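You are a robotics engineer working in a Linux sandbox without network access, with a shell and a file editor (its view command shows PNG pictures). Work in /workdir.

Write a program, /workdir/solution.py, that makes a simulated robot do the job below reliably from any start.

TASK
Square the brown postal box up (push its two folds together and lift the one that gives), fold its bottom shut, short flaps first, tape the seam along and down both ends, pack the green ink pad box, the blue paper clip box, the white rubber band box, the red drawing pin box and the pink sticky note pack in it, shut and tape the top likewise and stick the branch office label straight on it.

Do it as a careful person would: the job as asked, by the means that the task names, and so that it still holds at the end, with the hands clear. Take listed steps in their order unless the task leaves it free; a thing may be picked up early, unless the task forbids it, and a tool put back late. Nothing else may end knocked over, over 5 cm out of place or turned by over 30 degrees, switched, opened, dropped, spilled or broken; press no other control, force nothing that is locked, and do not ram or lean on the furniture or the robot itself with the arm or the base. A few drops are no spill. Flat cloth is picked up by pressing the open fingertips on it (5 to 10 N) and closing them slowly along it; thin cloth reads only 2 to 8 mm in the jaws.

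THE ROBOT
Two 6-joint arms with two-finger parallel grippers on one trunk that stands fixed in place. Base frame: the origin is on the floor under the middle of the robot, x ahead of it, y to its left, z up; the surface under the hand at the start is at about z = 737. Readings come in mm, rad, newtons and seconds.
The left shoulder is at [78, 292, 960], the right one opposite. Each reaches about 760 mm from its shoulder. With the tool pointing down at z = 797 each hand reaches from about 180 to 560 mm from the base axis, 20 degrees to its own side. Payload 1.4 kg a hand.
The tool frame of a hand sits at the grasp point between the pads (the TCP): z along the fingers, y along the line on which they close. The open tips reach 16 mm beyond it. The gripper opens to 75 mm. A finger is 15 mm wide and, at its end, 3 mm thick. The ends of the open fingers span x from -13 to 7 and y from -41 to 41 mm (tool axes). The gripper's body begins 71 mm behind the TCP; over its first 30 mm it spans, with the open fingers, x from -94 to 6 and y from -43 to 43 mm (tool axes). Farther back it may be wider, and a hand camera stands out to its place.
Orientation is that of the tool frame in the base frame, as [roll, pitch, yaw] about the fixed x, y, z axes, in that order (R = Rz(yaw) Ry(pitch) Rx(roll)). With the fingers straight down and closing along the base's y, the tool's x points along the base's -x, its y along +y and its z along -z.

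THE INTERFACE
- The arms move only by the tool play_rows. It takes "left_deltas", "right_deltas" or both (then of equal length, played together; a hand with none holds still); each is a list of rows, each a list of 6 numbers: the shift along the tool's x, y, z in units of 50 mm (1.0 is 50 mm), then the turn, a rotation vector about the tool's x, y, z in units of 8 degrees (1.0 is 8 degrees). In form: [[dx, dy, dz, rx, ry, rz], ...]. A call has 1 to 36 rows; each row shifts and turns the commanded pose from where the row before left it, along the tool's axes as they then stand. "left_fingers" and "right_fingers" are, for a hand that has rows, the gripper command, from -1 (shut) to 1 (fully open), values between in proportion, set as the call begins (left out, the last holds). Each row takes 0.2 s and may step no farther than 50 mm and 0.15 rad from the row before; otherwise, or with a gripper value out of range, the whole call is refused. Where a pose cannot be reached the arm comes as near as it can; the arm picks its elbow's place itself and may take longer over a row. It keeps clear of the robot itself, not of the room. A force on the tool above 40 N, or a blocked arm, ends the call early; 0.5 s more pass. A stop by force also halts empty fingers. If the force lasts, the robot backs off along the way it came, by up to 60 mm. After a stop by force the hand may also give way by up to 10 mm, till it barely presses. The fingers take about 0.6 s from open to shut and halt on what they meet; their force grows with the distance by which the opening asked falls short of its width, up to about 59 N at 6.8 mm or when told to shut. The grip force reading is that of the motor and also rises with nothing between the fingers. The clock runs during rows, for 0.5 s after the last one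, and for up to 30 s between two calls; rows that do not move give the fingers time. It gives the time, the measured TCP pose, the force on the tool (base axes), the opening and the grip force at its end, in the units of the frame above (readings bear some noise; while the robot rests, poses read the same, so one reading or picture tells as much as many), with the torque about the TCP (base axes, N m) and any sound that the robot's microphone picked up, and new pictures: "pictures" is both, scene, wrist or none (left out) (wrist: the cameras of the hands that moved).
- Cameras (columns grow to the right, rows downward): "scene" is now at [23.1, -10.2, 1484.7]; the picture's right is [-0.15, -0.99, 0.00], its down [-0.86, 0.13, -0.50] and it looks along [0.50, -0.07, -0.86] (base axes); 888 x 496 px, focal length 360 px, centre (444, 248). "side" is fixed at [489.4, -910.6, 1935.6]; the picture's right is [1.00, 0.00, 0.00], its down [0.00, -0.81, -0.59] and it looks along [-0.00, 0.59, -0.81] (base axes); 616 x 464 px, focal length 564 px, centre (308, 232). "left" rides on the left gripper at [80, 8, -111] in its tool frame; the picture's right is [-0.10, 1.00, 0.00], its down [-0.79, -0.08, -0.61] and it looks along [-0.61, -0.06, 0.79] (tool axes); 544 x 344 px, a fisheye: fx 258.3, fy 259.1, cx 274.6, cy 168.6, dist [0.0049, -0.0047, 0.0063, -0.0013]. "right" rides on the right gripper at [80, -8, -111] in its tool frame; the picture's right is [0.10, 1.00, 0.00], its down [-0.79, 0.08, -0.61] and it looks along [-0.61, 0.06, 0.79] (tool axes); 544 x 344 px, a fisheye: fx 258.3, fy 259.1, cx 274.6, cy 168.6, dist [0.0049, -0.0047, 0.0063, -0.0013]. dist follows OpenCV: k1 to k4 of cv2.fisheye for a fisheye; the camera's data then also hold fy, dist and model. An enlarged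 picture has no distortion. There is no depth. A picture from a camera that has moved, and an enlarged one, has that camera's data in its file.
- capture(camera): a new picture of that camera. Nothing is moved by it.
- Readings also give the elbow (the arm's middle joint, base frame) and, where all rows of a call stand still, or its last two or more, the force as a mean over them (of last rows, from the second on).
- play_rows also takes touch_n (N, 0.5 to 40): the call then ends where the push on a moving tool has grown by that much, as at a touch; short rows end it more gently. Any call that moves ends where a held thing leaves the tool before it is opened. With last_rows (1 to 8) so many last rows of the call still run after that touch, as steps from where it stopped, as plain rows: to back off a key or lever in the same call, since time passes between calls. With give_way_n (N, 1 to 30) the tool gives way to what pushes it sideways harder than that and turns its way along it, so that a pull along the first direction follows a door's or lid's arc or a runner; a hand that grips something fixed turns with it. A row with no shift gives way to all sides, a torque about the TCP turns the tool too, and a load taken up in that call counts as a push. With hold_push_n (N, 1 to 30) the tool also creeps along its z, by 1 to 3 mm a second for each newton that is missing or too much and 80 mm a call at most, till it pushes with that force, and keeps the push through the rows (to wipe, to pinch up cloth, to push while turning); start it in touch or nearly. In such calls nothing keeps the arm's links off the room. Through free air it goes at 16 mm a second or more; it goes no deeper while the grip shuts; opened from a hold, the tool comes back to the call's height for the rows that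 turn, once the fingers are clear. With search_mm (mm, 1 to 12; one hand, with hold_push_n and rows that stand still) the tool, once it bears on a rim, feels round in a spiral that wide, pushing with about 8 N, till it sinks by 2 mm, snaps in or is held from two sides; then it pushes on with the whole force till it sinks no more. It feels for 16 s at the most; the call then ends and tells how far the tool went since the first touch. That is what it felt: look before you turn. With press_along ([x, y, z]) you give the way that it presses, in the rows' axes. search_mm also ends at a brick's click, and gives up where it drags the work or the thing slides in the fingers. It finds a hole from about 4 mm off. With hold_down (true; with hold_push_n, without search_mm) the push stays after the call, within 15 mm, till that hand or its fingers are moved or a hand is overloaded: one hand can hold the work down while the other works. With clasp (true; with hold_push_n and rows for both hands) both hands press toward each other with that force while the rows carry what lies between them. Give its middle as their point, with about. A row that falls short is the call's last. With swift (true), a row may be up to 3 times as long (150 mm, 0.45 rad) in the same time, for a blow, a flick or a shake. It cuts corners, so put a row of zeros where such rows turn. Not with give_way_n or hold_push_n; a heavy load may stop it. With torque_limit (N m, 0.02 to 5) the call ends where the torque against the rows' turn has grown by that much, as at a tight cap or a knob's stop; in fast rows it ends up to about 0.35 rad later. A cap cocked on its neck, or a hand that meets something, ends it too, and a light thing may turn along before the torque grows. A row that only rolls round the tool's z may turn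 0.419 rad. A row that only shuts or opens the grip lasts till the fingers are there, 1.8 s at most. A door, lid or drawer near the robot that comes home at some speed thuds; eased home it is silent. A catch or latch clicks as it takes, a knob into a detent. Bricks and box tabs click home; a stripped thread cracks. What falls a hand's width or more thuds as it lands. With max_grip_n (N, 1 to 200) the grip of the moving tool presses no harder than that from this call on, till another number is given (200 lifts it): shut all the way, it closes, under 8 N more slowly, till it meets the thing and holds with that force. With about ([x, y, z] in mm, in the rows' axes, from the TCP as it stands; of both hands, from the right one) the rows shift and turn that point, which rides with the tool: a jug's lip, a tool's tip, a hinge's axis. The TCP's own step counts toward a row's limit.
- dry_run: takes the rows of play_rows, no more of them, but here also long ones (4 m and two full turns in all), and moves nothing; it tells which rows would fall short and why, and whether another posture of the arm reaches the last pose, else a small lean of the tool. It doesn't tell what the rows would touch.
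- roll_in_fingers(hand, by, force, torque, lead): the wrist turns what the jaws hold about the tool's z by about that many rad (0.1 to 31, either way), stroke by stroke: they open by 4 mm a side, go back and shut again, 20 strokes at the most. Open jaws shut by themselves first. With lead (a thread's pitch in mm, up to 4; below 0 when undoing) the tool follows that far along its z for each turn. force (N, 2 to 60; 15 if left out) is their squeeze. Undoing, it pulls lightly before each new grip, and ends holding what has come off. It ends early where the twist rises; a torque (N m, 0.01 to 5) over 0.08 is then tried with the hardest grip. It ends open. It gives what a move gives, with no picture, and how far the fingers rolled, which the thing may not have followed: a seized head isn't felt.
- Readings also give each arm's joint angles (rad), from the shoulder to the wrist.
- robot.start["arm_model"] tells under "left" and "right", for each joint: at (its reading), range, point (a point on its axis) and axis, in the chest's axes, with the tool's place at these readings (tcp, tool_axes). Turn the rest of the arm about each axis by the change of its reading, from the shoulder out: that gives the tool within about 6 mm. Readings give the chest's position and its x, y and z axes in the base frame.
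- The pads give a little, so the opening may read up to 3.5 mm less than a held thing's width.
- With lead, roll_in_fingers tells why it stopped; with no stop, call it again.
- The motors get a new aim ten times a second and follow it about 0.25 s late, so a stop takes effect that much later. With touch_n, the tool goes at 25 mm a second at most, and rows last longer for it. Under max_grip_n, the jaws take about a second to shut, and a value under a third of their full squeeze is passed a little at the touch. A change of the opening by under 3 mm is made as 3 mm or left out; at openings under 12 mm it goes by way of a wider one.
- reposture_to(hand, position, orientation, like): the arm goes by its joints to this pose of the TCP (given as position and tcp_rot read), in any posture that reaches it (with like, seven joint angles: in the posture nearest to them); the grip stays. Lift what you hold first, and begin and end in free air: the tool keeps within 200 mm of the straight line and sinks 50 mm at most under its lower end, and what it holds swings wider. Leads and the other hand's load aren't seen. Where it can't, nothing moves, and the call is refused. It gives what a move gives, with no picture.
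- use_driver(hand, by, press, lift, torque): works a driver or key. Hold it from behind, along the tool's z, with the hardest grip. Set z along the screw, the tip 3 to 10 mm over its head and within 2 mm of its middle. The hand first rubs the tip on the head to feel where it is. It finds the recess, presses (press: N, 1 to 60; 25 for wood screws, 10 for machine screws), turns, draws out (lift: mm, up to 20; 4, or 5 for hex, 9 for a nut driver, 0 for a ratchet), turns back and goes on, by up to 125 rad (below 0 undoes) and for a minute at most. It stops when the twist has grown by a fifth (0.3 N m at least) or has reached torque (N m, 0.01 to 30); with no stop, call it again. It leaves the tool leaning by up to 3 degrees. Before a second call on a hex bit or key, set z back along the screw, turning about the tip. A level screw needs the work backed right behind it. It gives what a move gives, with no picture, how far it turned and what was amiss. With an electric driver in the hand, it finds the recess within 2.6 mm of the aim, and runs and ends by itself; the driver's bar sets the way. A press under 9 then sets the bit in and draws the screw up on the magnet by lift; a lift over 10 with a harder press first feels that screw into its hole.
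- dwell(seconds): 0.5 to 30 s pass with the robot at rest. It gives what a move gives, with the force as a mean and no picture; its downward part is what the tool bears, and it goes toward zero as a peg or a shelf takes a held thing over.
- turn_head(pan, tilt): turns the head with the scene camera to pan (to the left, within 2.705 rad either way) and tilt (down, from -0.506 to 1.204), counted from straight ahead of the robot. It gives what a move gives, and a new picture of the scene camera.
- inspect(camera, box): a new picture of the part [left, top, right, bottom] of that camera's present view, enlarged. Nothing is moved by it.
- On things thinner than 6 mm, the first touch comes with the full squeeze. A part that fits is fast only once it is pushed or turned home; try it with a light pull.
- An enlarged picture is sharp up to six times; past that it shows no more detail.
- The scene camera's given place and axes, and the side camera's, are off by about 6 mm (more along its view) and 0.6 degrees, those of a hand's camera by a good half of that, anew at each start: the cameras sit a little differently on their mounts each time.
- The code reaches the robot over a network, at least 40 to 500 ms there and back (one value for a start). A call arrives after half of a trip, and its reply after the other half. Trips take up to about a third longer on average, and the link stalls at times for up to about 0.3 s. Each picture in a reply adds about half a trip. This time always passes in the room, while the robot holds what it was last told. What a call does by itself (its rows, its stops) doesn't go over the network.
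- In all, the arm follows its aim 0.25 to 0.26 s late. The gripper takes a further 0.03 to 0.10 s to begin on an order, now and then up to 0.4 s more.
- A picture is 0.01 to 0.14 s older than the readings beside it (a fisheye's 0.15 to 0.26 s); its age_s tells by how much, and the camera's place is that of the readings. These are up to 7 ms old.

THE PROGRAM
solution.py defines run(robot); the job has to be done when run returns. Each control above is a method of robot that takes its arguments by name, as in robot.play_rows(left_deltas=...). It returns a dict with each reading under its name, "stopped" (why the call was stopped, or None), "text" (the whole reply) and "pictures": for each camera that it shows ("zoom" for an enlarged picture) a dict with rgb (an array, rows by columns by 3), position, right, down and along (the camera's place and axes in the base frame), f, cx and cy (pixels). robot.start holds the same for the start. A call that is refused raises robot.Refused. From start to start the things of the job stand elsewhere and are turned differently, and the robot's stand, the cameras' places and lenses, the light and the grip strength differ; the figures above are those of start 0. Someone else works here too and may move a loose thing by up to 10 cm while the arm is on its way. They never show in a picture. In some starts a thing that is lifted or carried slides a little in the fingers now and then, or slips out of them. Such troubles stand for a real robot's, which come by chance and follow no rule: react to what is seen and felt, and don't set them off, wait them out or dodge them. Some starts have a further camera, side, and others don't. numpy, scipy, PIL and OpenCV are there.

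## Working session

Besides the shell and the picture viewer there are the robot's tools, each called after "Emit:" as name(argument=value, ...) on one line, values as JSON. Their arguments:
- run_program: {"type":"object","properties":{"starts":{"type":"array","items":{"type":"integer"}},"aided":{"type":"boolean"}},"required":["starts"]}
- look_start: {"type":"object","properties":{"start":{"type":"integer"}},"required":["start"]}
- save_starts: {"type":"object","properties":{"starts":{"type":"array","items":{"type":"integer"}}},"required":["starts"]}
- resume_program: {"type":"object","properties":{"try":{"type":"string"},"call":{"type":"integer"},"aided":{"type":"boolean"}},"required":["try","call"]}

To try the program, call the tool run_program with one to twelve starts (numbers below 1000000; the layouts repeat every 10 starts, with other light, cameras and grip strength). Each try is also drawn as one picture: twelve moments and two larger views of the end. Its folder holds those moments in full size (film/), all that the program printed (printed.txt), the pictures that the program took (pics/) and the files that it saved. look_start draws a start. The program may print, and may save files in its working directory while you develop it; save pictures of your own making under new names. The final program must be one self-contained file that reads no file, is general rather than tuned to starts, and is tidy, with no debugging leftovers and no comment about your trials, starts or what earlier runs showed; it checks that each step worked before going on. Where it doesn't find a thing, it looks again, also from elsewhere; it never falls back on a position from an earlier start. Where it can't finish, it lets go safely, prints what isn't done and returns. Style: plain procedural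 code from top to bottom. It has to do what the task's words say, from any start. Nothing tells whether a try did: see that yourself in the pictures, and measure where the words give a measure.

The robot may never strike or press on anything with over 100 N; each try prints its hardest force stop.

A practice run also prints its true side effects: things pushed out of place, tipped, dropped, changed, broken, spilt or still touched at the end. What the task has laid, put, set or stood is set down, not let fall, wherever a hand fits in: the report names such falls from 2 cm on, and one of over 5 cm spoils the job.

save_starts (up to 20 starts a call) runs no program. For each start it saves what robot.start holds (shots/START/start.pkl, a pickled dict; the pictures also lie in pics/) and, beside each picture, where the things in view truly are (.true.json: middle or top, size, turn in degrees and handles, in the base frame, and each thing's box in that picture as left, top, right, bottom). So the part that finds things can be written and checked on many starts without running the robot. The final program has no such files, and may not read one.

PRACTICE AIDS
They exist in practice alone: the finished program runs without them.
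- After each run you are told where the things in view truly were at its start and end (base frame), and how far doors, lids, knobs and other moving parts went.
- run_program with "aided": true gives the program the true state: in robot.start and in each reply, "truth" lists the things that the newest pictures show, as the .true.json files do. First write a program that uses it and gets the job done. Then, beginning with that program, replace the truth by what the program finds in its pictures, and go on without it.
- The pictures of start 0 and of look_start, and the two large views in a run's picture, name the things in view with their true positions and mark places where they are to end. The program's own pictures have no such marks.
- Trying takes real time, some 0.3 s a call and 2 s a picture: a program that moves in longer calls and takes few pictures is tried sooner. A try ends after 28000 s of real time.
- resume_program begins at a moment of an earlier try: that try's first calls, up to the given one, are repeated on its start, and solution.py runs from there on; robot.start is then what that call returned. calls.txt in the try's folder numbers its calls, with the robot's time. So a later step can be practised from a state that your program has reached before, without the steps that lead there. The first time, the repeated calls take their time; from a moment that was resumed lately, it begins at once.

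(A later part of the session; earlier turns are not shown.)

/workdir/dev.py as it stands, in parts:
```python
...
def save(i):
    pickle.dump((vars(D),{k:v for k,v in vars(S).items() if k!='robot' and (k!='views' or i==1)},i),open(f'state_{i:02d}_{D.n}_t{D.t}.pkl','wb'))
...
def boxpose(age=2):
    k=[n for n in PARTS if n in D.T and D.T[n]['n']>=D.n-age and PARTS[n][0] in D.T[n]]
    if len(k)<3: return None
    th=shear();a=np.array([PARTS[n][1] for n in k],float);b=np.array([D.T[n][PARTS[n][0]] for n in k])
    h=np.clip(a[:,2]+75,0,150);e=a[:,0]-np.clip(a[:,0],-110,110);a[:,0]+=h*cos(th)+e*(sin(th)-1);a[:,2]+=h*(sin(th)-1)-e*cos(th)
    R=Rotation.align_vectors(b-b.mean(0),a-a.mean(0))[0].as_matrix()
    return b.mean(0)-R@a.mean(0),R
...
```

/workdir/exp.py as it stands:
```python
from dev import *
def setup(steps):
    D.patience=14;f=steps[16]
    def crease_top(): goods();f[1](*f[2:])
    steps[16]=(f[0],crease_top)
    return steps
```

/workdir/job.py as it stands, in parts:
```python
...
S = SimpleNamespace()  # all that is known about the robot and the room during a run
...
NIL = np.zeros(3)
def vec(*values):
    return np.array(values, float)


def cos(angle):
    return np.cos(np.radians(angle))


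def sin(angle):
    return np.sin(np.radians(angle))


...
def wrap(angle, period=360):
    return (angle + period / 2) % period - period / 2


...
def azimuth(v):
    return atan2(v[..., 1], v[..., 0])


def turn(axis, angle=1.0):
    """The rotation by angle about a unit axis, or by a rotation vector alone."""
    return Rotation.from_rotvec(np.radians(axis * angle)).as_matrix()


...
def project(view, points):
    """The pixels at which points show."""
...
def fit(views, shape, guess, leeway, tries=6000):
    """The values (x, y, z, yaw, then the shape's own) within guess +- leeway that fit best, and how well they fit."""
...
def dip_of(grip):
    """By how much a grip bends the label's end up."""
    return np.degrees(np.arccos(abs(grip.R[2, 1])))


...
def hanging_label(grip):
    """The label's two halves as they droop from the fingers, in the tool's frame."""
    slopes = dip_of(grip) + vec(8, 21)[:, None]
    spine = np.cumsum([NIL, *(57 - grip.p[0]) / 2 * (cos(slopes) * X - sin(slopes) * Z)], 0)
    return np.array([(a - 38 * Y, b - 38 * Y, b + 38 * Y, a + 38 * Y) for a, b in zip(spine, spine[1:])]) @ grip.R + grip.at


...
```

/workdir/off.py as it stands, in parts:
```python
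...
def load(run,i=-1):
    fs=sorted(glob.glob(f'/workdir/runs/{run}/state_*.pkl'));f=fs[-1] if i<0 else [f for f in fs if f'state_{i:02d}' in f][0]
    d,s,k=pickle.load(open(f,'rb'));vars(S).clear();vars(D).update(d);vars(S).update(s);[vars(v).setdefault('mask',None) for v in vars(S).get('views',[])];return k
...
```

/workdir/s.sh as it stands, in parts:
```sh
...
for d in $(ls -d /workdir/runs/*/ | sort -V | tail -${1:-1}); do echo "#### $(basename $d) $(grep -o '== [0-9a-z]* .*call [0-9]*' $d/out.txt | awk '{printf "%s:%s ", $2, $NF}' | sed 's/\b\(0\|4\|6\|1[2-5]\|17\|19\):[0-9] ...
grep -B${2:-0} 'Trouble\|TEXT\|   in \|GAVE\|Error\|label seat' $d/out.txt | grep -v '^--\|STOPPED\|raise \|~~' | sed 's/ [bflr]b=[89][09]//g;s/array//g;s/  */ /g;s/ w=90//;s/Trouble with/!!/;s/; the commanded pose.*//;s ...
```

```bash
cd /workdir && for d in runs/108_* runs/109_* runs/110_*; do [ -f $d/out.txt ] && python3 - $d <<'EOF'
import re,sys
t=open(sys.argv[1]+'/out.txt').read()
if '== 23' in t:
  t=t.split('== 23')[1]
  for b in t.split('style')[1:]:
    g=lambda p:(re.search(p,b) or [0,''])[1]
    print(sys.argv[1][-3:],re.sub(r'np.float64|\.\d+|[()]','',b.split('\n')[0]),'| stays',' '.join(g(r'stays (.*)').split()),'| seat',' '.join(g(r'label seat (.*)').split()),g(r'(limit at \d+)'))
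EOF
done; grep -n "TIP\b" src/10_arm.py | head -3; sed -n 1,112p src/45_survey.py
```

```text
111  -63, 90, 34, 52, 90 | stays [-2.3 -5.2 -0.8 -0.4] q 0.52 | seat [ 0.8 -0. 2.3 -0.2] q 0.24 white 0.82 
113  42, 90, 33, 23, -90 | stays [-3. -1.2 1.6 0.3] q 0.53 | seat [-6.8 2.4 -3.3 -1.9] q 0.15 white 0.98 
114  14, -90, 23, 23, -90 | stays [-3.6 -1.6 1.6 0.3] q 0.55 | seat [-2.5 -1.5 2.7 -0.7] q 0.21 white 1.00 
115  -42, 90, 43, 43, 90 | stays [-1.1 -1.1 -1.2 -0.5] q 0.47 | seat [-0.2 -9.9 9.1 1.5] q 0.21 white 0.98 
117  -49, 90, 51, 23, 90 | stays [-1. 1.4 -0.3 -0.2] q 0.47 | seat [ 2.2 5.9 10. 2.7] q 0.30 white 0.97 
119  -49, 90, 34, 43, 90 | stays [-0.4 -3.6 -2.9 -0.1] q 0.41 | seat [-9.2 7.3 9.4 2. ] q 0.23 white 1.00 
121  -70, 90, 52, 52, 90 | stays [-1.8 -5.6 0. -0. ] q 0.53 | seat [-6.1 5.5 -6.4 -2.6] q 0.12 white 0.99 
122  -35, 90, 23, 23, 90 | stays [ 0.1 -2.1 -0.1 -0.3] q 0.49 | seat [-6.8 3.9 -2.9 2.3] q 0.20 white 0.98 
123  42, 90, 33, 23, -90 | stays [-2.9 -1.3 1.6 0.2] q 0.50 | seat  limit at 47
123  42, 90, 33, 23, -90 | stays [-2.8 -1. 2.8 -0.7] q 0.53 | seat  limit at 61
123  -28, -90, 51, 33, 90 | stays  | seat  
123  -28, -90, 51, 33, 90 | stays  | seat  
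127  -49, 90, 51, 23, 90 | stays [-1.9 1.7 -1.3 -0.4] q 0.46 | seat [ 1. 6.5 10. 8.8] q 0.33 white 1.00 
128  -70, 90, 52, 34, 90 | stays [ 0.3 5.8 -0.4 -1.5] q 0.41 | seat [-7.6 -5.9 9.9 1.1] q 0.13 white 1.00 
129  -42, 90, 34, 43, 90 | stays [-1.1 0.3 -0.6 -0.2] q 0.44 | seat [-3.1 8. 8.6 1. ] q 0.34 white 0.99 
18:TIP = vec(0, 0, 16)
21:Aim = namedtuple("Aim", "p R force at gap", defaults=(NIL, TIP, None))
# ---------------------------------------------------------------- calibrating the arms and cameras

# Joint angles from which either hand sees the table, varied enough to tell the errors of all joints apart.
SURVEY = [(21, 33, 61, 76, 81, 3), (32, 36, 77, 79, 123, 56), (6, 29, 80, 71, 109, 94), (7, 13, 131, 0, 61, 103),
          (-24, 14, 135, 17, 26, 83), (12, -48, 150, 32, 83, 80), (-10, 13, 88, 69, 98, 14), (27, 29, 92, 45, 66, -60),
          (15, 0, 131, 13, 63, -103), (60, 2, 153, 8, 150, -103), (45, 20, 127, 43, 142, -80), (5, 16, 85, 71, 88, -30)]
WORK_AREA = vec(480, 0, 750)


def landmarks(view, centre, up, half_up, half_across):
    """Distinct spots of a picture laid out on a plane: their places on it, their pixels and their descriptors."""
    points = centre + np.arange(-half_up, half_up)[:, None, None] * up + np.arange(-half_across, half_across)[:, None] * Y
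    grey = sample(cv2.cvtColor(view.rgb, cv2.COLOR_RGB2GRAY), project(view, points))
    sift = cv2.SIFT_create(1200, contrastThreshold=0.012, edgeThreshold=8)
    spots = sift.detect(grey, cv2.erode((grey > 0).astype(np.uint8), np.ones((9, 9))))
    spots = list({spot.pt: spot for spot in spots if spot.size < 30}.values())
    for spot in spots:
        spot.angle = 0
    spots, descriptors = sift.compute(grey, spots)
    flat = np.array([spot.pt for spot in spots]).reshape(-1, 2)
    places = points[0, 0] + flat @ np.array([Y, up])
    return SimpleNamespace(flat=flat, places=places, pixels=project(view, places), looks=descriptors)


def squared_gaps(a, b):
    return dot(a, a)[:, None] + dot(b, b) - 2 * a @ b.T


def matches(a, b):
    """Index pairs of the landmarks that two pictures share."""
    if min(len(a.flat), len(b.flat)) < 12:
        return []
    unlike = np.where(squared_gaps(a.flat, b.flat) < 170**2, squared_gaps(a.looks, b.looks), 1e9)
    nearest, two = unlike.argmin(1), np.partition(unlike, 1, axis=1)
    mutual = unlike.argmin(0)[nearest] == np.arange(len(nearest))
    mine = np.flatnonzero(mutual & (two[:, 0] < np.minimum(0.6 * two[:, 1], 220**2)))
    agree = cv2.findFundamentalMat(a.flat[mine], b.flat[nearest[mine]], cv2.FM_RANSAC, 1.5, 0.999)[1] if len(mine) >= 15 else None
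    return [(i, nearest[i]) for i in mine[agree[:, 0] > 0]] if agree is not None and agree.sum() >= 13 else []


def tracks(views):
    """Spots seen in three pictures or more; for each sighting the spot's number, the view's, the pixel and a rough place."""
    spots = []
    for plane in ((WORK_AREA + 60 * X, X, 360, 660), (vec(780, 100, 870), unit(vec(0.4, 0, 1)), 240, 540)):
        found = [landmarks(view, *plane) for view in views]
        groups = {}
        for a, b in itertools.combinations(range(len(views)), 2):
            for i, j in matches(found[a], found[b]):
                joined = groups.get((a, i), frozenset([(a, i)])) | groups.get((b, j), frozenset([(b, j)]))
                if len({view for view, _ in joined}) == len(joined):
                    groups.update(dict.fromkeys(joined, joined))
        spots += [[(view, found[view].pixels[i], found[view].places[i]) for view, i in group]
                  for group in set(groups.values()) if len(group) >= 3]
    if len(spots) < 40:
        raise Failed("too little of the table was seen to calibrate the arms")
    return [np.array(column) for column in zip(*[(spot, *seen) for spot, track in enumerate(spots) for seen in track])]


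def view_slopes(view):
    """How a view's place (mm) and bearing (degrees) change with each of its errors."""
    if view.camera not in HANDS:
        return np.eye(6, 18, 6)
    tool = view.tool
    joints = np.hstack([np.radians(np.cross(tool.axes, view.p - tool.pivots)), tool.axes]).T
    tilts = np.hstack([np.radians(np.cross(np.eye(3), view.p - tool.pivots[0])), np.eye(3)]).T
    return np.hstack([joints, np.kron(np.eye(2), tool.R), np.eye(6, 3), tilts])


def calibrate(views):
    """Bundle adjustment: find the errors with which all pictures agree. Returns the spots that were seen."""
    spot, index, pixels, places = tracks(views)
    rays = np.array([sight(views[i], pixel) for i, pixel in zip(index, pixels)])
    count = len(views)
    # The unknowns are the errors of the two arms and the scene camera, then a little joint noise for each picture.
    owners = np.eye(3)[[(HANDS + ("scene",)).index(view.camera) for view in views]]
    errors_of = np.hstack([np.kron(owners, np.eye(18)), np.kron(np.eye(count), np.eye(18, 6))]).reshape(count, 18, -1)
    usual = np.r_[np.ravel([USUAL_ERROR, USUAL_ERROR, NO_ERROR]), np.zeros(6 * count)]
    stiffness = 1 / np.r_[np.ravel([ERROR_SPREAD, ERROR_SPREAD, 2 * ERROR_SPREAD]), np.full(6 * count, 0.03)] ** 2
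    unknowns = usual.copy()

    def per_spot(values):
        return np.add.reduceat(values, np.flatnonzero(np.diff(spot, prepend=-1)))

    points = per_spot(places) / np.bincount(spot)[:, None]
    for step in range(18):
        for view, error in zip(views, errors_of @ unknowns):
            place_view(view, error.reshape(3, 6))
        offset = points[spot] - np.array([view.p for view in views])[index]
        seen = np.einsum("nij,nj->ni", np.array([view.R for view in views])[index], rays)
        miss = unit(offset) - seen
        trust = (norm(offset) > 60) / (1 + (norm(miss) / max(0.004, 0.1 * 0.6**step)) ** 2) ** (1 + (step > 7))
        weight = np.sqrt(trust)[:, None, None] / 0.002
        by_point = weight * (np.eye(3) - unit(offset)[:, :, None] * unit(offset)[:, None]) / norm(offset)[:, None, None]
        by_view = np.zeros((len(spot), 3, count, 6))
        by_view[np.arange(len(spot)), :, index] = np.dstack([-by_point, weight * np.radians(np.cross(np.eye(3), seen[:, None]))])
        rows = np.dstack([by_view.reshape(len(spot), 3, -1), weight * miss[..., None]])
        looseness = np.linalg.inv(per_spot(by_point @ by_point) + 1e-5 * np.eye(3))
        follow = looseness @ per_spot(by_point @ rows)
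        rows = (rows - by_point @ follow[spot]).reshape(-1, 6 * count + 1)
        normal = rows.T @ rows
        slopes = np.vstack([view_slopes(view) @ own for view, own in zip(views, errors_of)])
        change = -np.linalg.solve(slopes.T @ normal[:-1, :-1] @ slopes + np.diag(stiffness),
                                  slopes.T @ normal[:-1, -1] + stiffness * (unknowns - usual)) * (step > 0)
        unknowns += change
        points -= np.clip(follow @ np.r_[slopes @ change, 1], -60, 60)
    if np.median(norm(miss)) > 0.004:
        raise Failed("the pictures do not agree, so the arms are not calibrated")
    S.arm["left"].error, S.arm["right"].error, S.scene_error = unknowns[:54].reshape(3, 3, 6)
    for hand in HANDS:
        take_over(hand)
    S.fit = SimpleNamespace(miss=norm(miss), index=index)  # DEV
    return points[(per_spot(trust) > 0.6 * np.bincount(spot)) & (np.trace(looseness, axis1=1, axis2=2) < 25)]
```

```bash
cd /workdir && cat > t.py <<'EOF'
import pickle,glob,sys
import dev,job
from job import *
from PIL import Image
ims=[]
for d in sorted(glob.glob('runs/109_*')+glob.glob('runs/110_*')):
    f=glob.glob(d+'/state_25*') or glob.glob(d+'/state_24*')
    if not f: continue
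    D,s,i=pickle.load(open(f[0],'rb'));vars(S).update(s);vars(dev.D).update(D)
    views,tool,grip=S.label_views
    b=dev.boxpose(99);l=D['T']['branch office label']
    off=wrap(l['yaw']-azimuth(b[1][:,0]),90)
    c=(l['centre']-b[0])@turn(Z,S.box.place[3])
    print(d[-3:],i,'off %.1f'%off,c,len(views))
    if d[-3:] in sys.argv[1:]:
      for v in views:
        im=v.rgb.copy()
        P=project(v,tool.p+hanging_label(grip)@tool.R.T)
        for p in P: cv2.polylines(im,[p.round().astype(np.int32)],True,(255,0,0),1)
        c=P.mean((0,1));r=max(90,np.ptp(P.reshape(-1,2),axis=0).max()*0.8)
        ims.append(np.array(Image.fromarray(im).crop((c[0]-r,c[1]-r,c[0]+r,c[1]+r)).resize((380,380))))
while len(ims)%4: ims.append(ims[0]*0)
Image.fromarray(np.vstack([np.hstack(ims[i:i+4]) for i in range(0,len(ims),4)])).save('v/a.png')
EOF
python3 t.py 128 127 121 113 117 122
```

```text
111 25 off 0.1 [31.7 -2.7 47.3] 2
113 25 off -3.0 [32.9 -5.7 47.7] 2
114 25 off -0.1 [32.6 -3.8 47.3] 2
115 25 off 2.1 [31.   4.4 47.3] 2
117 25 off 0.5 [26.9 -6.9 48.7] 2
119 25 off 0.9 [35.9 -0.8 47.2] 2
121 25 off -0.1 [31.1  2.5 47.3] 2
122 25 off 2.6 [34.  -1.  47.1] 2
127 25 off 0.1 [27.1 -5.  47.7] 2
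128 25 off 6.1 [27.3  9.1 47.3] 2
129 25 off 0.4 [32.5 -4.9 47.8] 2
```

View /workdir/v/a.png

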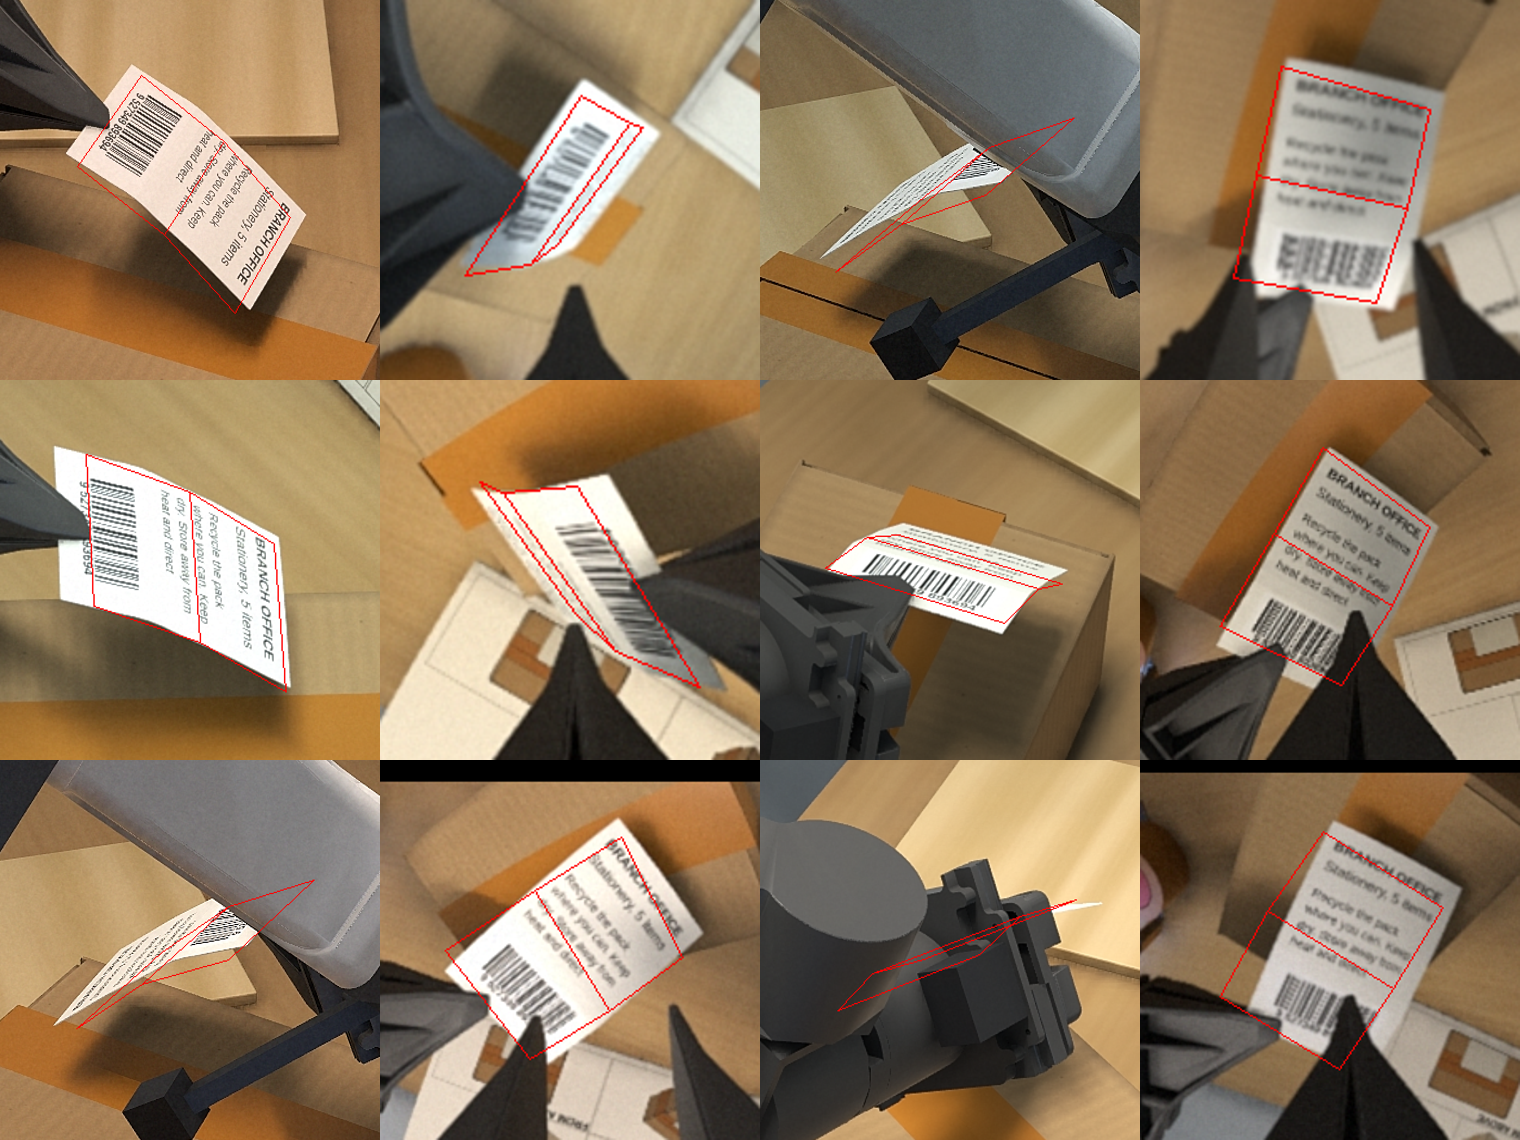

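```bash
cd /workdir && sed -n 1,60p src/55_things.py; sed -n 120,294p src/55_things.py
```

```text
# ---------------------------------------------------------------- finding the things

def block(x, y, length, width, bottom, top):
    """The top and the sides of an upright block."""
    lid = vec(x, y, top) + np.array([(-1, -1, 0), (1, -1, 0), (1, 1, 0), (-1, 1, 0)]) * vec(length, width, 0) / 2
    drop = (top - bottom) * Z
    return [lid] + [np.array([a, b, b - drop, a - drop]) for a, b in zip(lid, np.roll(lid, 1, 0)) if top > bottom]


def circle(centre, radius):
    return centre + 1.02 * radius * level(np.arange(0, 360, 30))


def ring(centre, radius):
    """A thin ring, as faces."""
    inner, outer = circle(centre, radius - 0.3), circle(centre, radius + 0.3)
    return [np.array([inner[i - 1], inner[i], outer[i], outer[i - 1]]) for i in range(len(inner))]


# A thing in its own frame: its tint, the patches that have this tint, its faces and the blocks that it fills.
# A tint is log(red / green) and log(blue / green) less those of the table's wood.
Thing = namedtuple("Thing", "name tint patches faces blocks")
RED, WHITE = (0.72, 0.24), (-0.18, 0.28)


def packet(name, tint, length, width, height):
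    faces = block(0, 0, length, width, 0, height)
    return Thing(name, tint, faces[:1], faces, [(0, 0, length, width, 0, height)])


GREEN_BOX = packet("green ink pad box", (-0.8, -0.08), 84, 52, 22)
BLUE_BOX = packet("blue paper clip box", (-0.52, 0.76), 72, 46, 26)
WHITE_BOX = packet("white rubber band box", WHITE, 70, 48, 30)
RED_BOX = packet("red drawing pin box", RED, 60, 44, 28)
PINK_PACK = packet("pink sticky note pack", (0.27, 0.46), 52, 40, 32)
GOODS = (GREEN_BOX, BLUE_BOX, WHITE_BOX, RED_BOX, PINK_PACK)
BOARD_HEIGHT = 8
HUB, HANDLE = vec(36.5, 8.5, 54), (-93.5, -17.7, 120, 20, 12, 46)
GUN = Thing("tape gun", RED, [circle(HUB, 36), block(*HANDLE)[0]], block(*HANDLE) + ring(HUB, 36) + ring(HUB, 54),
            [HANDLE, *[(36.5, 8.5, *size, 0, 56) for size in ((106, 50), (86, 86), (50, 106))], (115, -35, 76, 54, 0, 56)])
LABEL_HEIGHT, FEEDER = 75, (26, 0, 118, 120, 0, 76)
STICKY_END = (-52, 0, 60, 126, 50, 92)  # with a wide berth, since it clings to whatever grazes it
LABEL_FACES = block(0, 0, 114, 76, LABEL_HEIGHT, LABEL_HEIGHT)
LABEL = Thing("branch office label", WHITE, LABEL_FACES, LABEL_FACES, [FEEDER, STICKY_END])


RIGID, WALLS, FLAPS = np.zeros(5), vec(1, 0, 0, 0, 0), vec(0, 1, 1, 1, 1)


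def carton(lying, lower_flaps, taped=False):
    """The postal box's shape, long side along y. Its values: the walls' angle, then the near, far, right and left upper flaps'."""
    def faces(values):
        shear, near, far, right, left = values.T[..., None]
        slant = 150 * (sin(shear) * X - cos(shear) * Y)
        first = 110 * Y - (75 * X + 0 * slant if lying else slant / 2)
        corners = [first, first - 220 * Y, first - 220 * Y + slant, first + slant]
        quads = []
        for a, b, rim, upper_flap in zip(corners, corners[1:] + corners[:1], (45.5, 41.5) * 2, (near, right, far, left)):
            run = unit(b - a)
            inward = np.cross(Z, run)

def behind_box(view, points):
    """Which points the postal box hides, if its place is known."""
    if "box" not in S.solids:
        return np.zeros(points.shape[:-1], bool)
    return hidden(view, points, placed(carton(S.box.lying, S.box.lower_flaps)(S.box.angles[None]), S.box.place[None])[0])


def tints(view):
    """Each pixel's tint and, third, its brightness, all against the wood and card in the picture."""
    tone = cv2.transform(np.log(cv2.blur(view.rgb, (3, 3)) + np.float32(10)), np.array([(1, -1, 0), (0, -1, 1), [1 / 3] * 3]))
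    wood = (abs(tone[..., 0] - 0.2) < 0.13) & (abs(tone[..., 1] + 0.33) < 0.18)
    return tone - (np.median(tone[wood], 0) if wood.any() else np.float32([0.19, -0.32, 4.85]))


def likeness(view, tint):
    """How much each pixel looks like a tint, from 0 to 1."""
    tone = tints(view)
    if tint == WHITE:
        return np.exp(-(norm(tone[..., :2] - tint) / 0.13) ** 2) * np.clip(3 * tone[..., 2] + 0.7, 0, 1)
    strength = np.clip(tone[..., :2] @ tint / dot(vec(*tint), tint), 0.65, 1.4)
    return np.exp(-(norm(tone[..., :2] - strength[..., None] * tint) / 0.16) ** 2)


def best_views(views, point, count):
    """The views that show most of what is round a point, and largest."""
    def worth(view):
        pixels = project(view, circle(point, 35)[None])
        shown = sample(np.float32(~arm_mask(view)), pixels) * ~behind_box(view, circle(point, 35))
        return shown.mean() ** 3 * cv2.contourArea(np.float32(pixels[0])) ** 0.5
    chosen = sorted(views, key=worth)[-count:]
    return [view for view in chosen if worth(view) >= 0.15 * worth(chosen[-1])]


def find(thing, views, near, reach, rise=3):
    """The place of a thing within reach of a point on its ground, or None if the pictures do not show it."""
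    cell = max(2, reach // 170)
    steps = np.arange(-reach - 170, reach + 170, cell)
    grid = near + steps[:, None, None] * Y + steps[:, None] * X
    raised = grid + np.mean([patch[0, 2] for patch in thing.patches]) * Z
    votes = seen = 0
    for view in views:
        shown = ~arm_mask(view)
        laid = sample(np.float32(np.dstack([likeness(view, thing.tint) * shown, shown])), project(view, raised))
        steepness = unit(view.p - raised)[..., 2] ** 2 * ~behind_box(view, raised)
        votes, seen = votes + laid[..., 0] * steepness, seen + laid[..., 1] * steepness
    votes = np.float32(votes / (seen + 0.05))
    best, guess = 0.25, None
    for yaw in range(-180, 180, 6) if thing is GUN else range(-90, 90, 6):
        inside = np.zeros((170 // cell * 2 + 1,) * 2, np.float32)
        for patch in thing.patches:
            cv2.fillConvexPoly(inside, np.int32((patch @ turn(Z, -yaw))[:, :2] / cell + len(inside) / 2), 1)
        around = cv2.dilate(inside, np.ones((12 // cell * 2 + 1,) * 2)) - inside
        match = cv2.filter2D(votes, -1, inside / inside.sum() - around / around.sum()) * (norm(grid - near) <= reach)
        if match.max() > best:
            best, guess = match.max(), np.r_[grid.reshape(-1, 3)[match.argmax()], yaw]
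    if guess is None:
        return None
    chosen = best_views(views, spot_on(guess, thing.patches[0].mean(0)), 5)
    place, _, quality = fit(chosen, lambda values: np.array([thing.faces]), guess, vec(5 + rise, 5 + rise, rise, 7), 300)
    if thing is LABEL:  # which end overhangs is told by how it lay before
        before = S.place.get(LABEL.name, np.zeros(4))[3]
        place[3] = before + wrap(place[3] - before, 180)
    print("   find", thing.name[:5], place, "m %.2f q %.2f" % (best, quality)) if rise < 10 or best < .45 or quality < .25 else None  # DEV
    return place if quality > 0.12 else None


def look_at(points, reach, attempt=0, swings=None):
    """Pictures of a point for each hand in points, swung outward round it by one of its swings; further attempts give others."""
    aims = {hand: [S.arm[hand].aim if S.arm[hand].load else resting(hand)] for hand in HANDS if hand not in points}

    def plan(hand, dip, swing, roll, back):
        heading = azimuth(points[hand] - SHOULDER[hand]) + (0, 25, -25)[attempt % 3] + SIDE[hand] * swing
        return rate({**aims, hand: [looking_at(points[hand], reach + back + 40 * attempt, heading, dip, heading + 180 + SIDE[hand] * roll)]})
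    for hand in points:
        choices = by_preference((66, 58, 50, 42, 34, 26), (swings or {}).get(hand, (0, -15, 15, -30, 30)), (0, -30, 30), (0, 40, 80))
        aims = feasible(easiest((plan(hand, *choice) for choice in choices), enough=15)).paths
    return look_from({hand: aims[hand][0] for hand in points})


def look_for(thing, hand):
    """Find a thing anew near where it was last seen, from several sides if need be."""
    last = S.place[thing.name]
    for attempt in range(3):
        views = look_at({hand: last[:3] + 40 * Z}, 290, attempt) + [close_up("scene", last[:3], 240)]
        place = find(thing, views, last[:3], 130 + 60 * attempt)
        if place is not None and norm(place - last) > 20:  # it may have left the board, so its height is taken anew
            views += look_at({hand: place[:3] + 40 * Z}, 250, 1 + attempt % 2)
            place = find(thing, views, np.r_[place[:2], S.table + BOARD_HEIGHT / 2 * (thing in GOODS)], 30, rise=6)
        if place is not None:
            return note(thing, place)
    raise Failed(f"the {thing.name} was not found")


def fit_box(views, leeway, reach=110, spin=30, others=()):
    """Fit the postal box to the pictures, as it is noted or in one of the other stances; leeway is that of its angles."""
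    fits = [(fit(views, carton(box.lying, box.lower_flaps, shut(box)), np.r_[S.box.place[:2], S.table, S.box.place[3], box.angles],
                 np.r_[reach, reach, 3, spin, leeway], int(reach * spin * 2)), box) for box in (S.box, *others)]
    (values, _, quality), box = max(fits, key=lambda pair: pair[0].support)
    print("   box", values[[0, 1, 3, 4, 5, 6, 7, 8]].round().astype(int), "moved", (values[:4] - S.box.place)[[0, 1, 3]].round().astype(int), "q %.2f" % quality, "OTHER" * (box is not S.box), end=" ")  # DEV
    if quality > 0.13:
        note_box(place=vec(*values[:2], S.table, values[3]), angles=values[4:], lying=box.lying, lower_flaps=box.lower_flaps)
    return quality > 0.13


def look_at_box(leeway=RIGID, hands=HANDS, others=()):
    """Find the postal box anew, from several sides if need be, unless it has only just been seen."""
    if S.box_seen is S.reply:
        return
    for attempt in range(3):
        middle = S.solids["box"][0].centre
        views = look_at({hand: middle for hand in hands}, 380, attempt)
        if fit_box(views + [close_up("scene", middle, 240)], leeway, 110 + 30 * attempt, 30 + 20 * attempt, others):
            S.box_seen = S.reply
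            return
    raise Failed("the postal box was not found as it should stand")


def card_solid(points):
    """The leaning instruction card, from the spots that stand high over the table."""
    points = points[(points[:, 2] > S.table + 90) & (points[:, 0] > 450)]
    if len(points) < 20:
        return S.solids["card"]
    trios = np.random.default_rng(0).choice(points, (300, 3))
    normals = unit(np.cross(trios[:, 1] - trios[:, 0], trios[:, 2] - trios[:, 0]) + 1e-6)
    on_plane = abs(dot(points - trios[:, :1], normals[:, None])) < 6
    points = points[on_plane[on_plane.sum(1).argmax()]]
    R = axes(np.linalg.svd(points - points.mean(0))[2][2], Z)
    low, high = (points @ R).min(0) - vec(130, 30, 3), (points @ R).max(0) + vec(30, 30, 3)
    face = Solid(R @ (low + high) / 2, R, (high - low) / 2)
    back = R[:, 2] * np.sign(R[0, 2])
    return [face._replace(centre=face.centre + 60 * back, half=face.half + 60 * Z)]


def survey():
    """Look round with both hands, calibrate, and find everything on the table."""
    views = []
    for angles in SURVEY:
        poses = {hand: posture(hand, vec(*angles)) for hand in HANDS}
        views += look_from({hand: Aim(pose.p, pose.R, at=NIL) for hand, pose in poses.items()})
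        if angles[1] < 0:  # with the arms drawn back, the scene camera sees most
            views += [close_up("scene", WORK_AREA + side * Y, 300) for side in (-250, 250)]
    S.views = views  # DEV
    take_stock(views, calibrate(views))


def take_stock(views, points):
    """Find the table, the things of the job and what stands round them in the survey's pictures."""
    low = points[abs(points[:, 2] - WORK_AREA[2] - 10) < 60, 2]
    ground = np.r_[WORK_AREA[:2], np.percentile(low, 7) - BOARD_HEIGHT]
    for thing in (GREEN_BOX, BLUE_BOX, PINK_PACK, RED_BOX, WHITE_BOX, GUN, LABEL):
        known = [S.place[good.name][:3] for good in GOODS if good.name in S.place]
        near, reach = (np.mean(known, 0), 220) if known and thing in GOODS else (ground + BOARD_HEIGHT * Z * (thing in GOODS), 680)
        place = find(thing, views, near, reach, rise=12)
        if place is None:
            raise Failed(f"the {thing.name} was not found")
        note(thing, place)
    S.table = np.median([S.place[good.name][2] - BOARD_HEIGHT for good in GOODS] + 2 * [S.place[GUN.name][2], S.place[LABEL.name][2]])
    S.solids["card"] = card_solid(points)
    goods = np.array([S.place[good.name] for good in GOODS])
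    board = np.r_[goods[:, :2].mean(0), S.table, np.median(goods[:, 3])]
    S.solids["wall"] = solids_of([(0, 410, 2000, 400, -500, 1000)], board)  # the room may end not far beyond the goods
    S.box = SimpleNamespace(place=vec(*(0.6 * board + 0.4 * S.place[GUN.name])[:3], 0), lying=True, lower_flaps=0, angles=2 * WALLS)
    if not fit_box(best_views(views, S.box.place[:3] - 75 * Y, 5), RIGID, 200, 45):
        raise Failed("the flat postal box was not found")
    note_homes()


def note_homes():
    S.home, S.gun_home, S.gun_taken = np.r_[spot_on(S.box.place, -75 * Y), S.box.place[3]], S.place[GUN.name], False
    # What lies on the table shows how far it reaches at least.
    feet = [spot_on(S.box.place, carton(True, 0)(S.box.angles[None]).reshape(-1, 3))]
    feet += [spot_on(S.place[thing.name], np.vstack(thing.faces)) for thing in GOODS + (GUN, LABEL)]
    feet += [card.centre + side * card.R[:, 1] for card in S.solids["card"] for side in (-120, 120)]
    S.table_top = cv2.convexHull(np.float32(np.vstack(feet)[:, :2]))
```

```bash
cd /workdir && cat > t.py <<'EOF'
import pickle,glob,sys,copy
import dev,job
from job import *
from PIL import Image
def rim(line):
    after = np.roll(line, 1, -2)
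    return np.stack([line, after, after + 0.01, line + 0.01], -2)
def hanging(grip, bends=NIL[None]):
    droop, curl, twist = bends.T[..., None, None]
    slopes = (droop + 4 + (20 + curl) * vec(0, 0, 0, 0.5, 1)[:, None]) * vec(0,0,1,1,1)[:,None]
    lengths = np.diff(np.r_[-57, np.linspace(grip.p[0], 57, 4)], prepend=grip.p[0])[:, None]
    spine = np.cumsum(lengths * (cos(slopes) * X - sin(slopes) * Z), 1)
    tw=twist*vec(1,1,1,1,1)[:,None]
    across = cos(tw) * Y + sin(tw) * (cos(slopes) * Z + sin(slopes) * X)
    line = np.hstack([spine + (38 - grip.p[1]) * across, (spine - (38 + grip.p[1]) * across)[:, ::-1]])
    return line @ turn(Y, -dip_of(grip)) @ grip.R + grip.at
ims=[];import re
for d in sorted(glob.glob('runs/10[589]_*')+glob.glob('runs/110_*')):
    f=glob.glob(d+'/state_25*') or glob.glob(d+'/state_24*')
    if not f: continue
    D,s,i=pickle.load(open(f[0],'rb'));vars(S).update(s);vars(dev.D).update(D)
    views,tool,grip=S.label_views
    b=dev.boxpose(99);l=D['T']['branch office label']
    off=wrap(l['yaw']-azimuth(b[1][:,0]),90)
    m=re.findall(r'label seat \[(.*?)\] q (\S+)',open(d+'/out.txt').read())[-1];a=float(m[0].split()[3]);a*=float(m[1])>.25 and abs(a)>2
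    want=a+off*np.sign(grip.R[2,1])
    def held(seats): return tool.p + (rim(hanging(grip,seats[:,4:])) @ turn(Y, -seats[:, 3:4])[:, None] + seats[:, None, None, :3]) @ tool.R.T
    o=[]
    for k in (1,7):
        vs=[copy.copy(v) for v in views]
        for v in vs: v.rgb=cv2.morphologyEx(v.rgb,cv2.MORPH_CLOSE,np.ones((k,k)))
        r=fit(vs,held,np.zeros(11),np.r_[np.zeros(4),8,6,8,15,12,16,12],3000)
        o.append('%s q%.2f'%(r.values[4:].round().astype(int),r.quality))
    print(d[5:8],d[-3:],'want %.1f got %.1f'%(want,r.values[7]),*o)
    if d[-3:] in sys.argv[1:]:
      for v in vs:
        im=v.rgb.copy()
        P=project(v,held(r.values[None,4:])[0])
        for p in P: cv2.polylines(im,[p.round().astype(np.int32)],True,(255,0,0),1)
        c=P.mean((0,1));rr=max(90,np.ptp(P.reshape(-1,2),axis=0).max()*0.8)
        ims.append(np.array(Image.fromarray(im).crop((c[0]-rr,c[1]-rr,c[0]+rr,c[1]+rr)).resize((300,300))))
while len(ims)%4: ims.append(ims[0]*0)
Image.fromarray(np.vstack([np.hstack(ims[i:i+4]) for i in range(0,len(ims),4)])).save('v/a.png')
EOF
python3 t.py 128 127 121 113 117 122
```

```text
Traceback (most recent call last):
  File "/workdir/t.py", line 22, in <module>
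    views,tool,grip=S.label_views
                    ^^^^^^^^^^^^^
AttributeError: 'types.SimpleNamespace' object has no attribute 'label_views'
```

View /workdir/v/a.png

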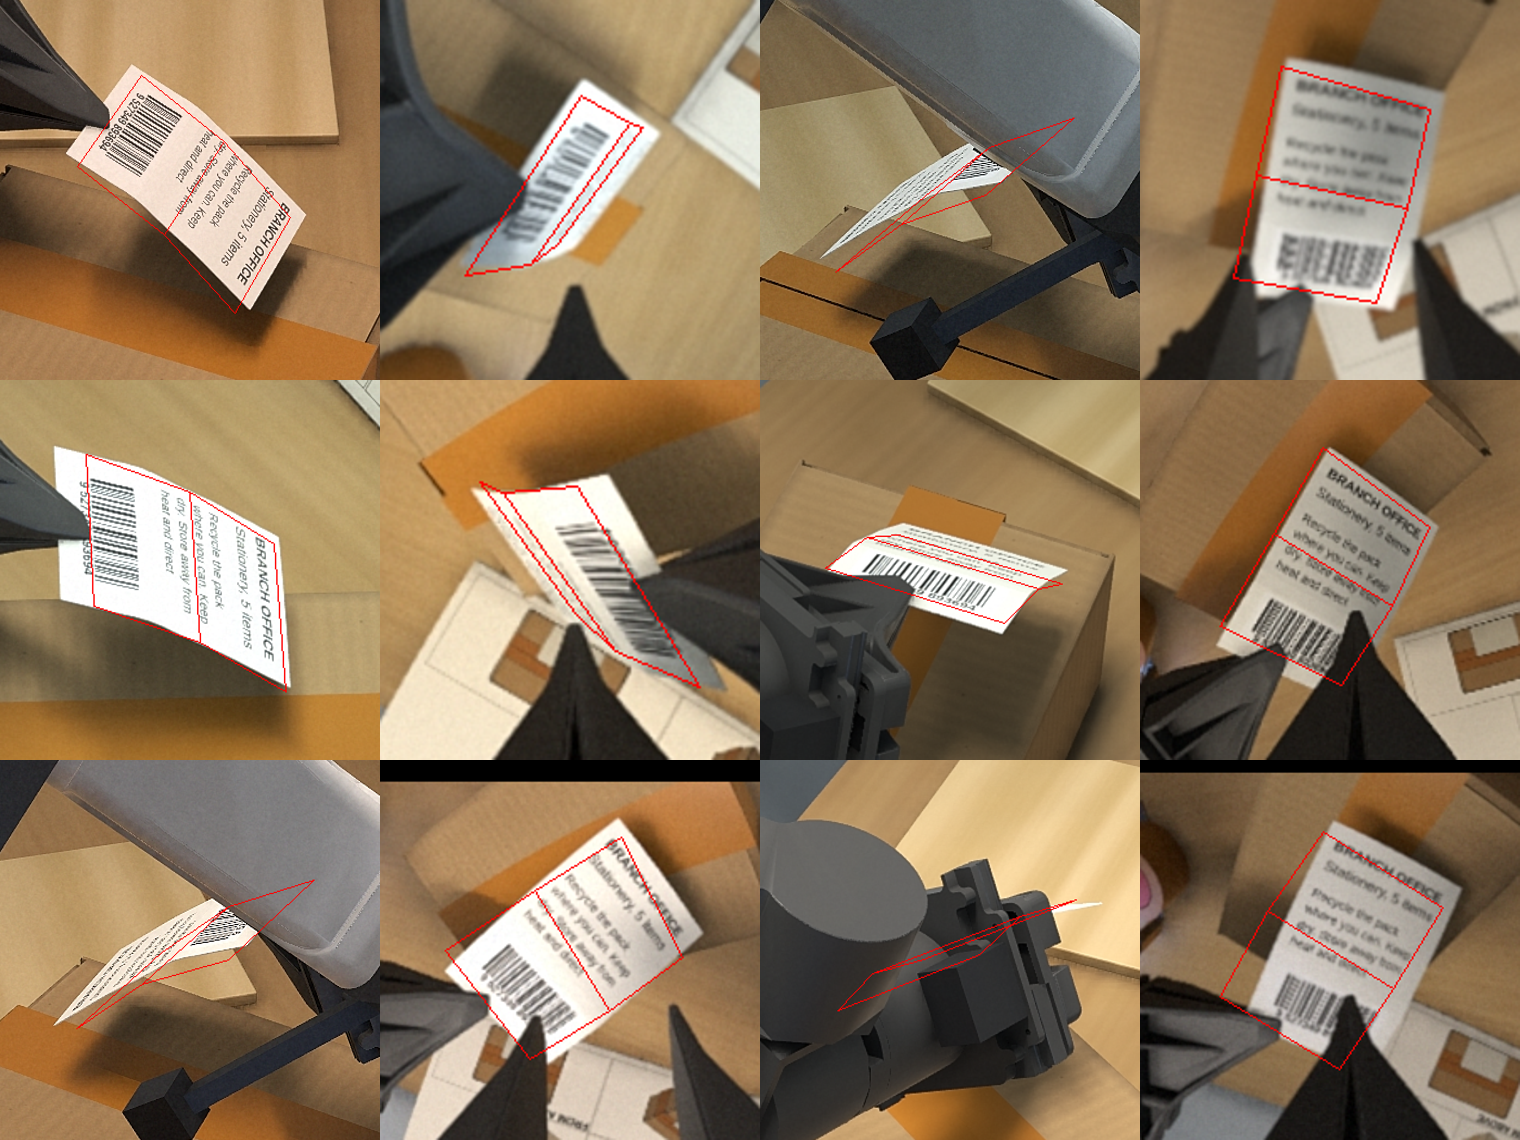

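```bash
cd /workdir && ./ed <<'EOF'
sub('50',"pool = pool[(abs(pool - values)[:, :4] > 2 * stride[:4] + 1).any(1)]","pool = pool[(abs(pool - values) > 2 * stride + 1)[:, leeway > 0][:, :4].any(1)]")
EOF
sed -i "s/    views,tool,grip=S.label_views/    if 'label_views' not in s: continue\n    views,tool,grip=S.label_views/" t.py; python3 t.py 128 127 121 113 117 122
```

```text
109 111 want -0.1 got 0.4 [ 0  1 -1  1  0 -5  0] q0.51 [ 1  0 -2  0  2 -8  0] q0.53
109 113 want 3.0 got 1.8 [-1  0  5  2  0 -7  0] q0.44 [-1  1  5  2 -1 -5  0] q0.46
109 114 want 0.1 got 0.0 [-2  0  1  0  2 -7  0] q0.51 [-2  0  1  0  2 -8  0] q0.51
109 115 want 2.1 got 2.3 [  4   4   5   2   0 -11  -1] q0.54 [ 3  1  5  2 -5 -4  0] q0.59
109 117 want 3.2 got 3.8 [ 3  2  5  3  0 -6 -3] q0.45 [ 3  4  5  4  1 -7 -3] q0.50
109 119 want 0.9 got 1.0 [  1   4   4   1   0 -10  -1] q0.56 [ 1  4  4  1  0 -9 -1] q0.58
110 121 want 0.1 got 0.3 [ 2 -2 -2  0  3 -9  1] q0.50 [ 0 -1 -1  0  1 -7  1] q0.48
110 122 want 2.6 got 1.1 [ 1  3  1  1  3 -8  0] q0.50 [  2   4   1   1   5 -10   0] q0.53
110 127 want 8.9 got 10.0 [ 3  3  6 10  0 -6 -2] q0.52 [ 2  3  6 10  2 -9 -1] q0.55
110 128 want 6.1 got 8.1 [ 6  3  4  8 -6  1 11] q0.43 [ 6  2  4  8 -5  1 10] q0.44
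110 129 want 0.4 got 1.3 [ 0  0  2  1 -7  0 -1] q0.54 [ 0  2  2  1 -1 -7 -2] q0.57
```

```bash
cd /workdir && grep -H "held thing left" runs/*/out.txt runs/*/printed.txt | grep Trouble | sed 's/runs.//;s/.out.txt//;s/Trouble with//;s/: the held.*//' | awk '{print}' | tail -30; ls -d runs/*/ | wc -l; cat src/75_pack.py
```

```text
069_start6: packing thing 1 of 5: a move fell short (stopped in row 5 (left hand)
089_start3: folding the bottom shut: stopped in row 4 (left hand)
102_start25: packing thing 3 of 5: stopped in row 5 (left hand)
105_start101: taping the top: stopped in row 7 (right hand)
109_start116: packing thing 5 of 5: stopped in row 5 (left hand)
110_start120: taping the bottom: stopped in row 30 (right hand)
110_start123: packing thing 5 of 5: stopped in row 5 (left hand)
168
# ---------------------------------------------------------------- packing
# The hand is nearly as long as the box, so its slant settles where along the box it sets a thing down.

FLOOR, PACKED_END = 7.5, -99
Slot = namedtuple("Slot", "slants across right_end bottom")


def size_of(good):
    _, _, length, width, _, height = good.blocks[0]
    return length, width, height


def packing_order():
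    """The goods and their slots: two at the box's right end, the two nearest in its middle, and the last on top."""
    by_distance = sorted(GOODS, key=lambda good: norm(S.place[good.name][:3] - SHOULDER["left"]))
    first, second, last = sorted(by_distance[2:], key=size_of)
    slanting = (35, 41)
    ends = [(first, Slot(slanting, -33, PACKED_END, FLOOR)), (second, Slot(slanting, 33, PACKED_END, FLOOR))]
    middles = [(good, Slot(range(0, int((80 - size_of(other)[0]) / 1.7), 3), slot.across, PACKED_END + size_of(other)[0] + 9, FLOOR))
               for good, (other, slot) in zip(by_distance[1::-1], ends)]
    return ends + middles + [(last, Slot(slanting, 26, PACKED_END, FLOOR + size_of(second)[2]))]


def plan_packing(box, good, slot):
    """The way down into a slot; the choice is the grip that goes with it."""
    length, width, height = size_of(good)
    touching = [other.name for other in GOODS] + ["box", "table"]

    def plan(slant):
        along = max(-6 - 1.7 * slant, -62)
        grip = Aim(vec(min(slot.right_end - along, -13) + length / 2, 0, max(21, height - 5)), pointing(0, 90 - slant), NIL, NIL, width + 20)
        way = [Aim(vec(slot.across * share, along, z), turn(Y, -slot.across / 4) @ pointing(-90, 90 - lean), NIL, NIL, 0) for share, z, lean
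               in ((0.5, 215, max(slant, 25)), (0.7, 110, max(slant, 6)), (0.8, 75, slant), (1, slot.bottom + grip.p[2], slant))]
        pick, put = rate({"left": [aim_on(S.place[good.name], grip)]}, touching), rate(paths_on(box.place, {"left": way}), touching, grip)
        return put._replace(ease=min(put.ease + 3, pick.ease + 9, room_beside(box_solid(box), pick.paths)))
    return easiest(map(plan, slot.slants))


def plan_all_packing(box):
    return Plan(min(plan_packing(box, good, slot).ease for good, slot in S.packing), {})


def holds(good):
    """Whether the left fingers have a good, which may have come to lie on its side."""
    return min(abs(gap("left") + 1 - size) for size in size_of(good)[1:]) < 4.5


def put_in(good, slot):
    bring_box(azimuth(S.home), plan_all_packing, enough=0)
    _, paths, grip = plan_packing(S.box, good, slot)
    aim = reach_for(good, "left", grip, 65 * Z)
    move({"left": [over(aim, 30), aim]}, mm=15)
    settle("left")
    fingers("left", 0, rows=5, max_grip_n=22)
    print("   gap", gap("left"))  # DEV
    if not holds(good):
        move({"left": [aim, over(aim)]})
        raise Failed(f"the fingers missed the {good.name}")
    S.arm["left"].load = Load(good, grip, 0.6, -grip.p @ grip.R, np.array([np.r_[(15 * Z - grip.p) @ grip.R, 30]]))
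    del S.solids[good.name]
    move({"left": [over(S.arm["left"].aim, 70)]}, mm=15, rest=0)
    travel(starts(paths))
    move(part(paths, 1, 3), mm=12)
    settle("left")
    goal = paths["left"][-1]
    move({"left": [over(goal, 4), pushing(goal, -1.5 * Z)]}, mm=7)
    short, loose = feel("left").p - goal.p, gap("left") + 9
    print("   down", grip.p, short, feel("left").force)  # DEV
    trace("in")  # DEV
    if norm(short[:2]) > 25 or slot.bottom + short[2] + size_of(good)[2] > 84 or not holds(good):
        raise Failed(f"the {good.name} did not go into the box")
    S.arm["left"].load, S.place[good.name] = None, np.r_[goal.p[:2], S.table, 0]
    goal = over(goal, max(0, short[2] - 3))
    move({"left": [opened(goal, loose)]}, rest=2, max_grip_n=200)
    move({"left": [opened(aim, loose) for aim in [over(goal, 22)] + paths["left"][-2::-1]]}, mm=14, rest=0)


def packed(good):
    """Whether a good is in the box. One that has left the fingers near its rim or beside it is looked for."""
    def depth():
        return -distance(box_solid(S.box), S.place[good.name][:3] + 70 * Z)
    look_at_box(8 * FLAPS, hands=("left",))
    if good.name not in S.solids and depth() < 25:
        try:
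            look_for(good, "left")
        except Failed:
            return depth() > -100  # so near to the box, only its walls can hide it
    return depth() > 0


def pack_next():
    good, slot = S.packing[0]
    if not packed(good):
        put_in(good, slot)
    if not packed(good):
        raise Failed(f"the {good.name} lies beside the box")
    S.solids.pop(good.name, None)
    del S.packing[0]
```

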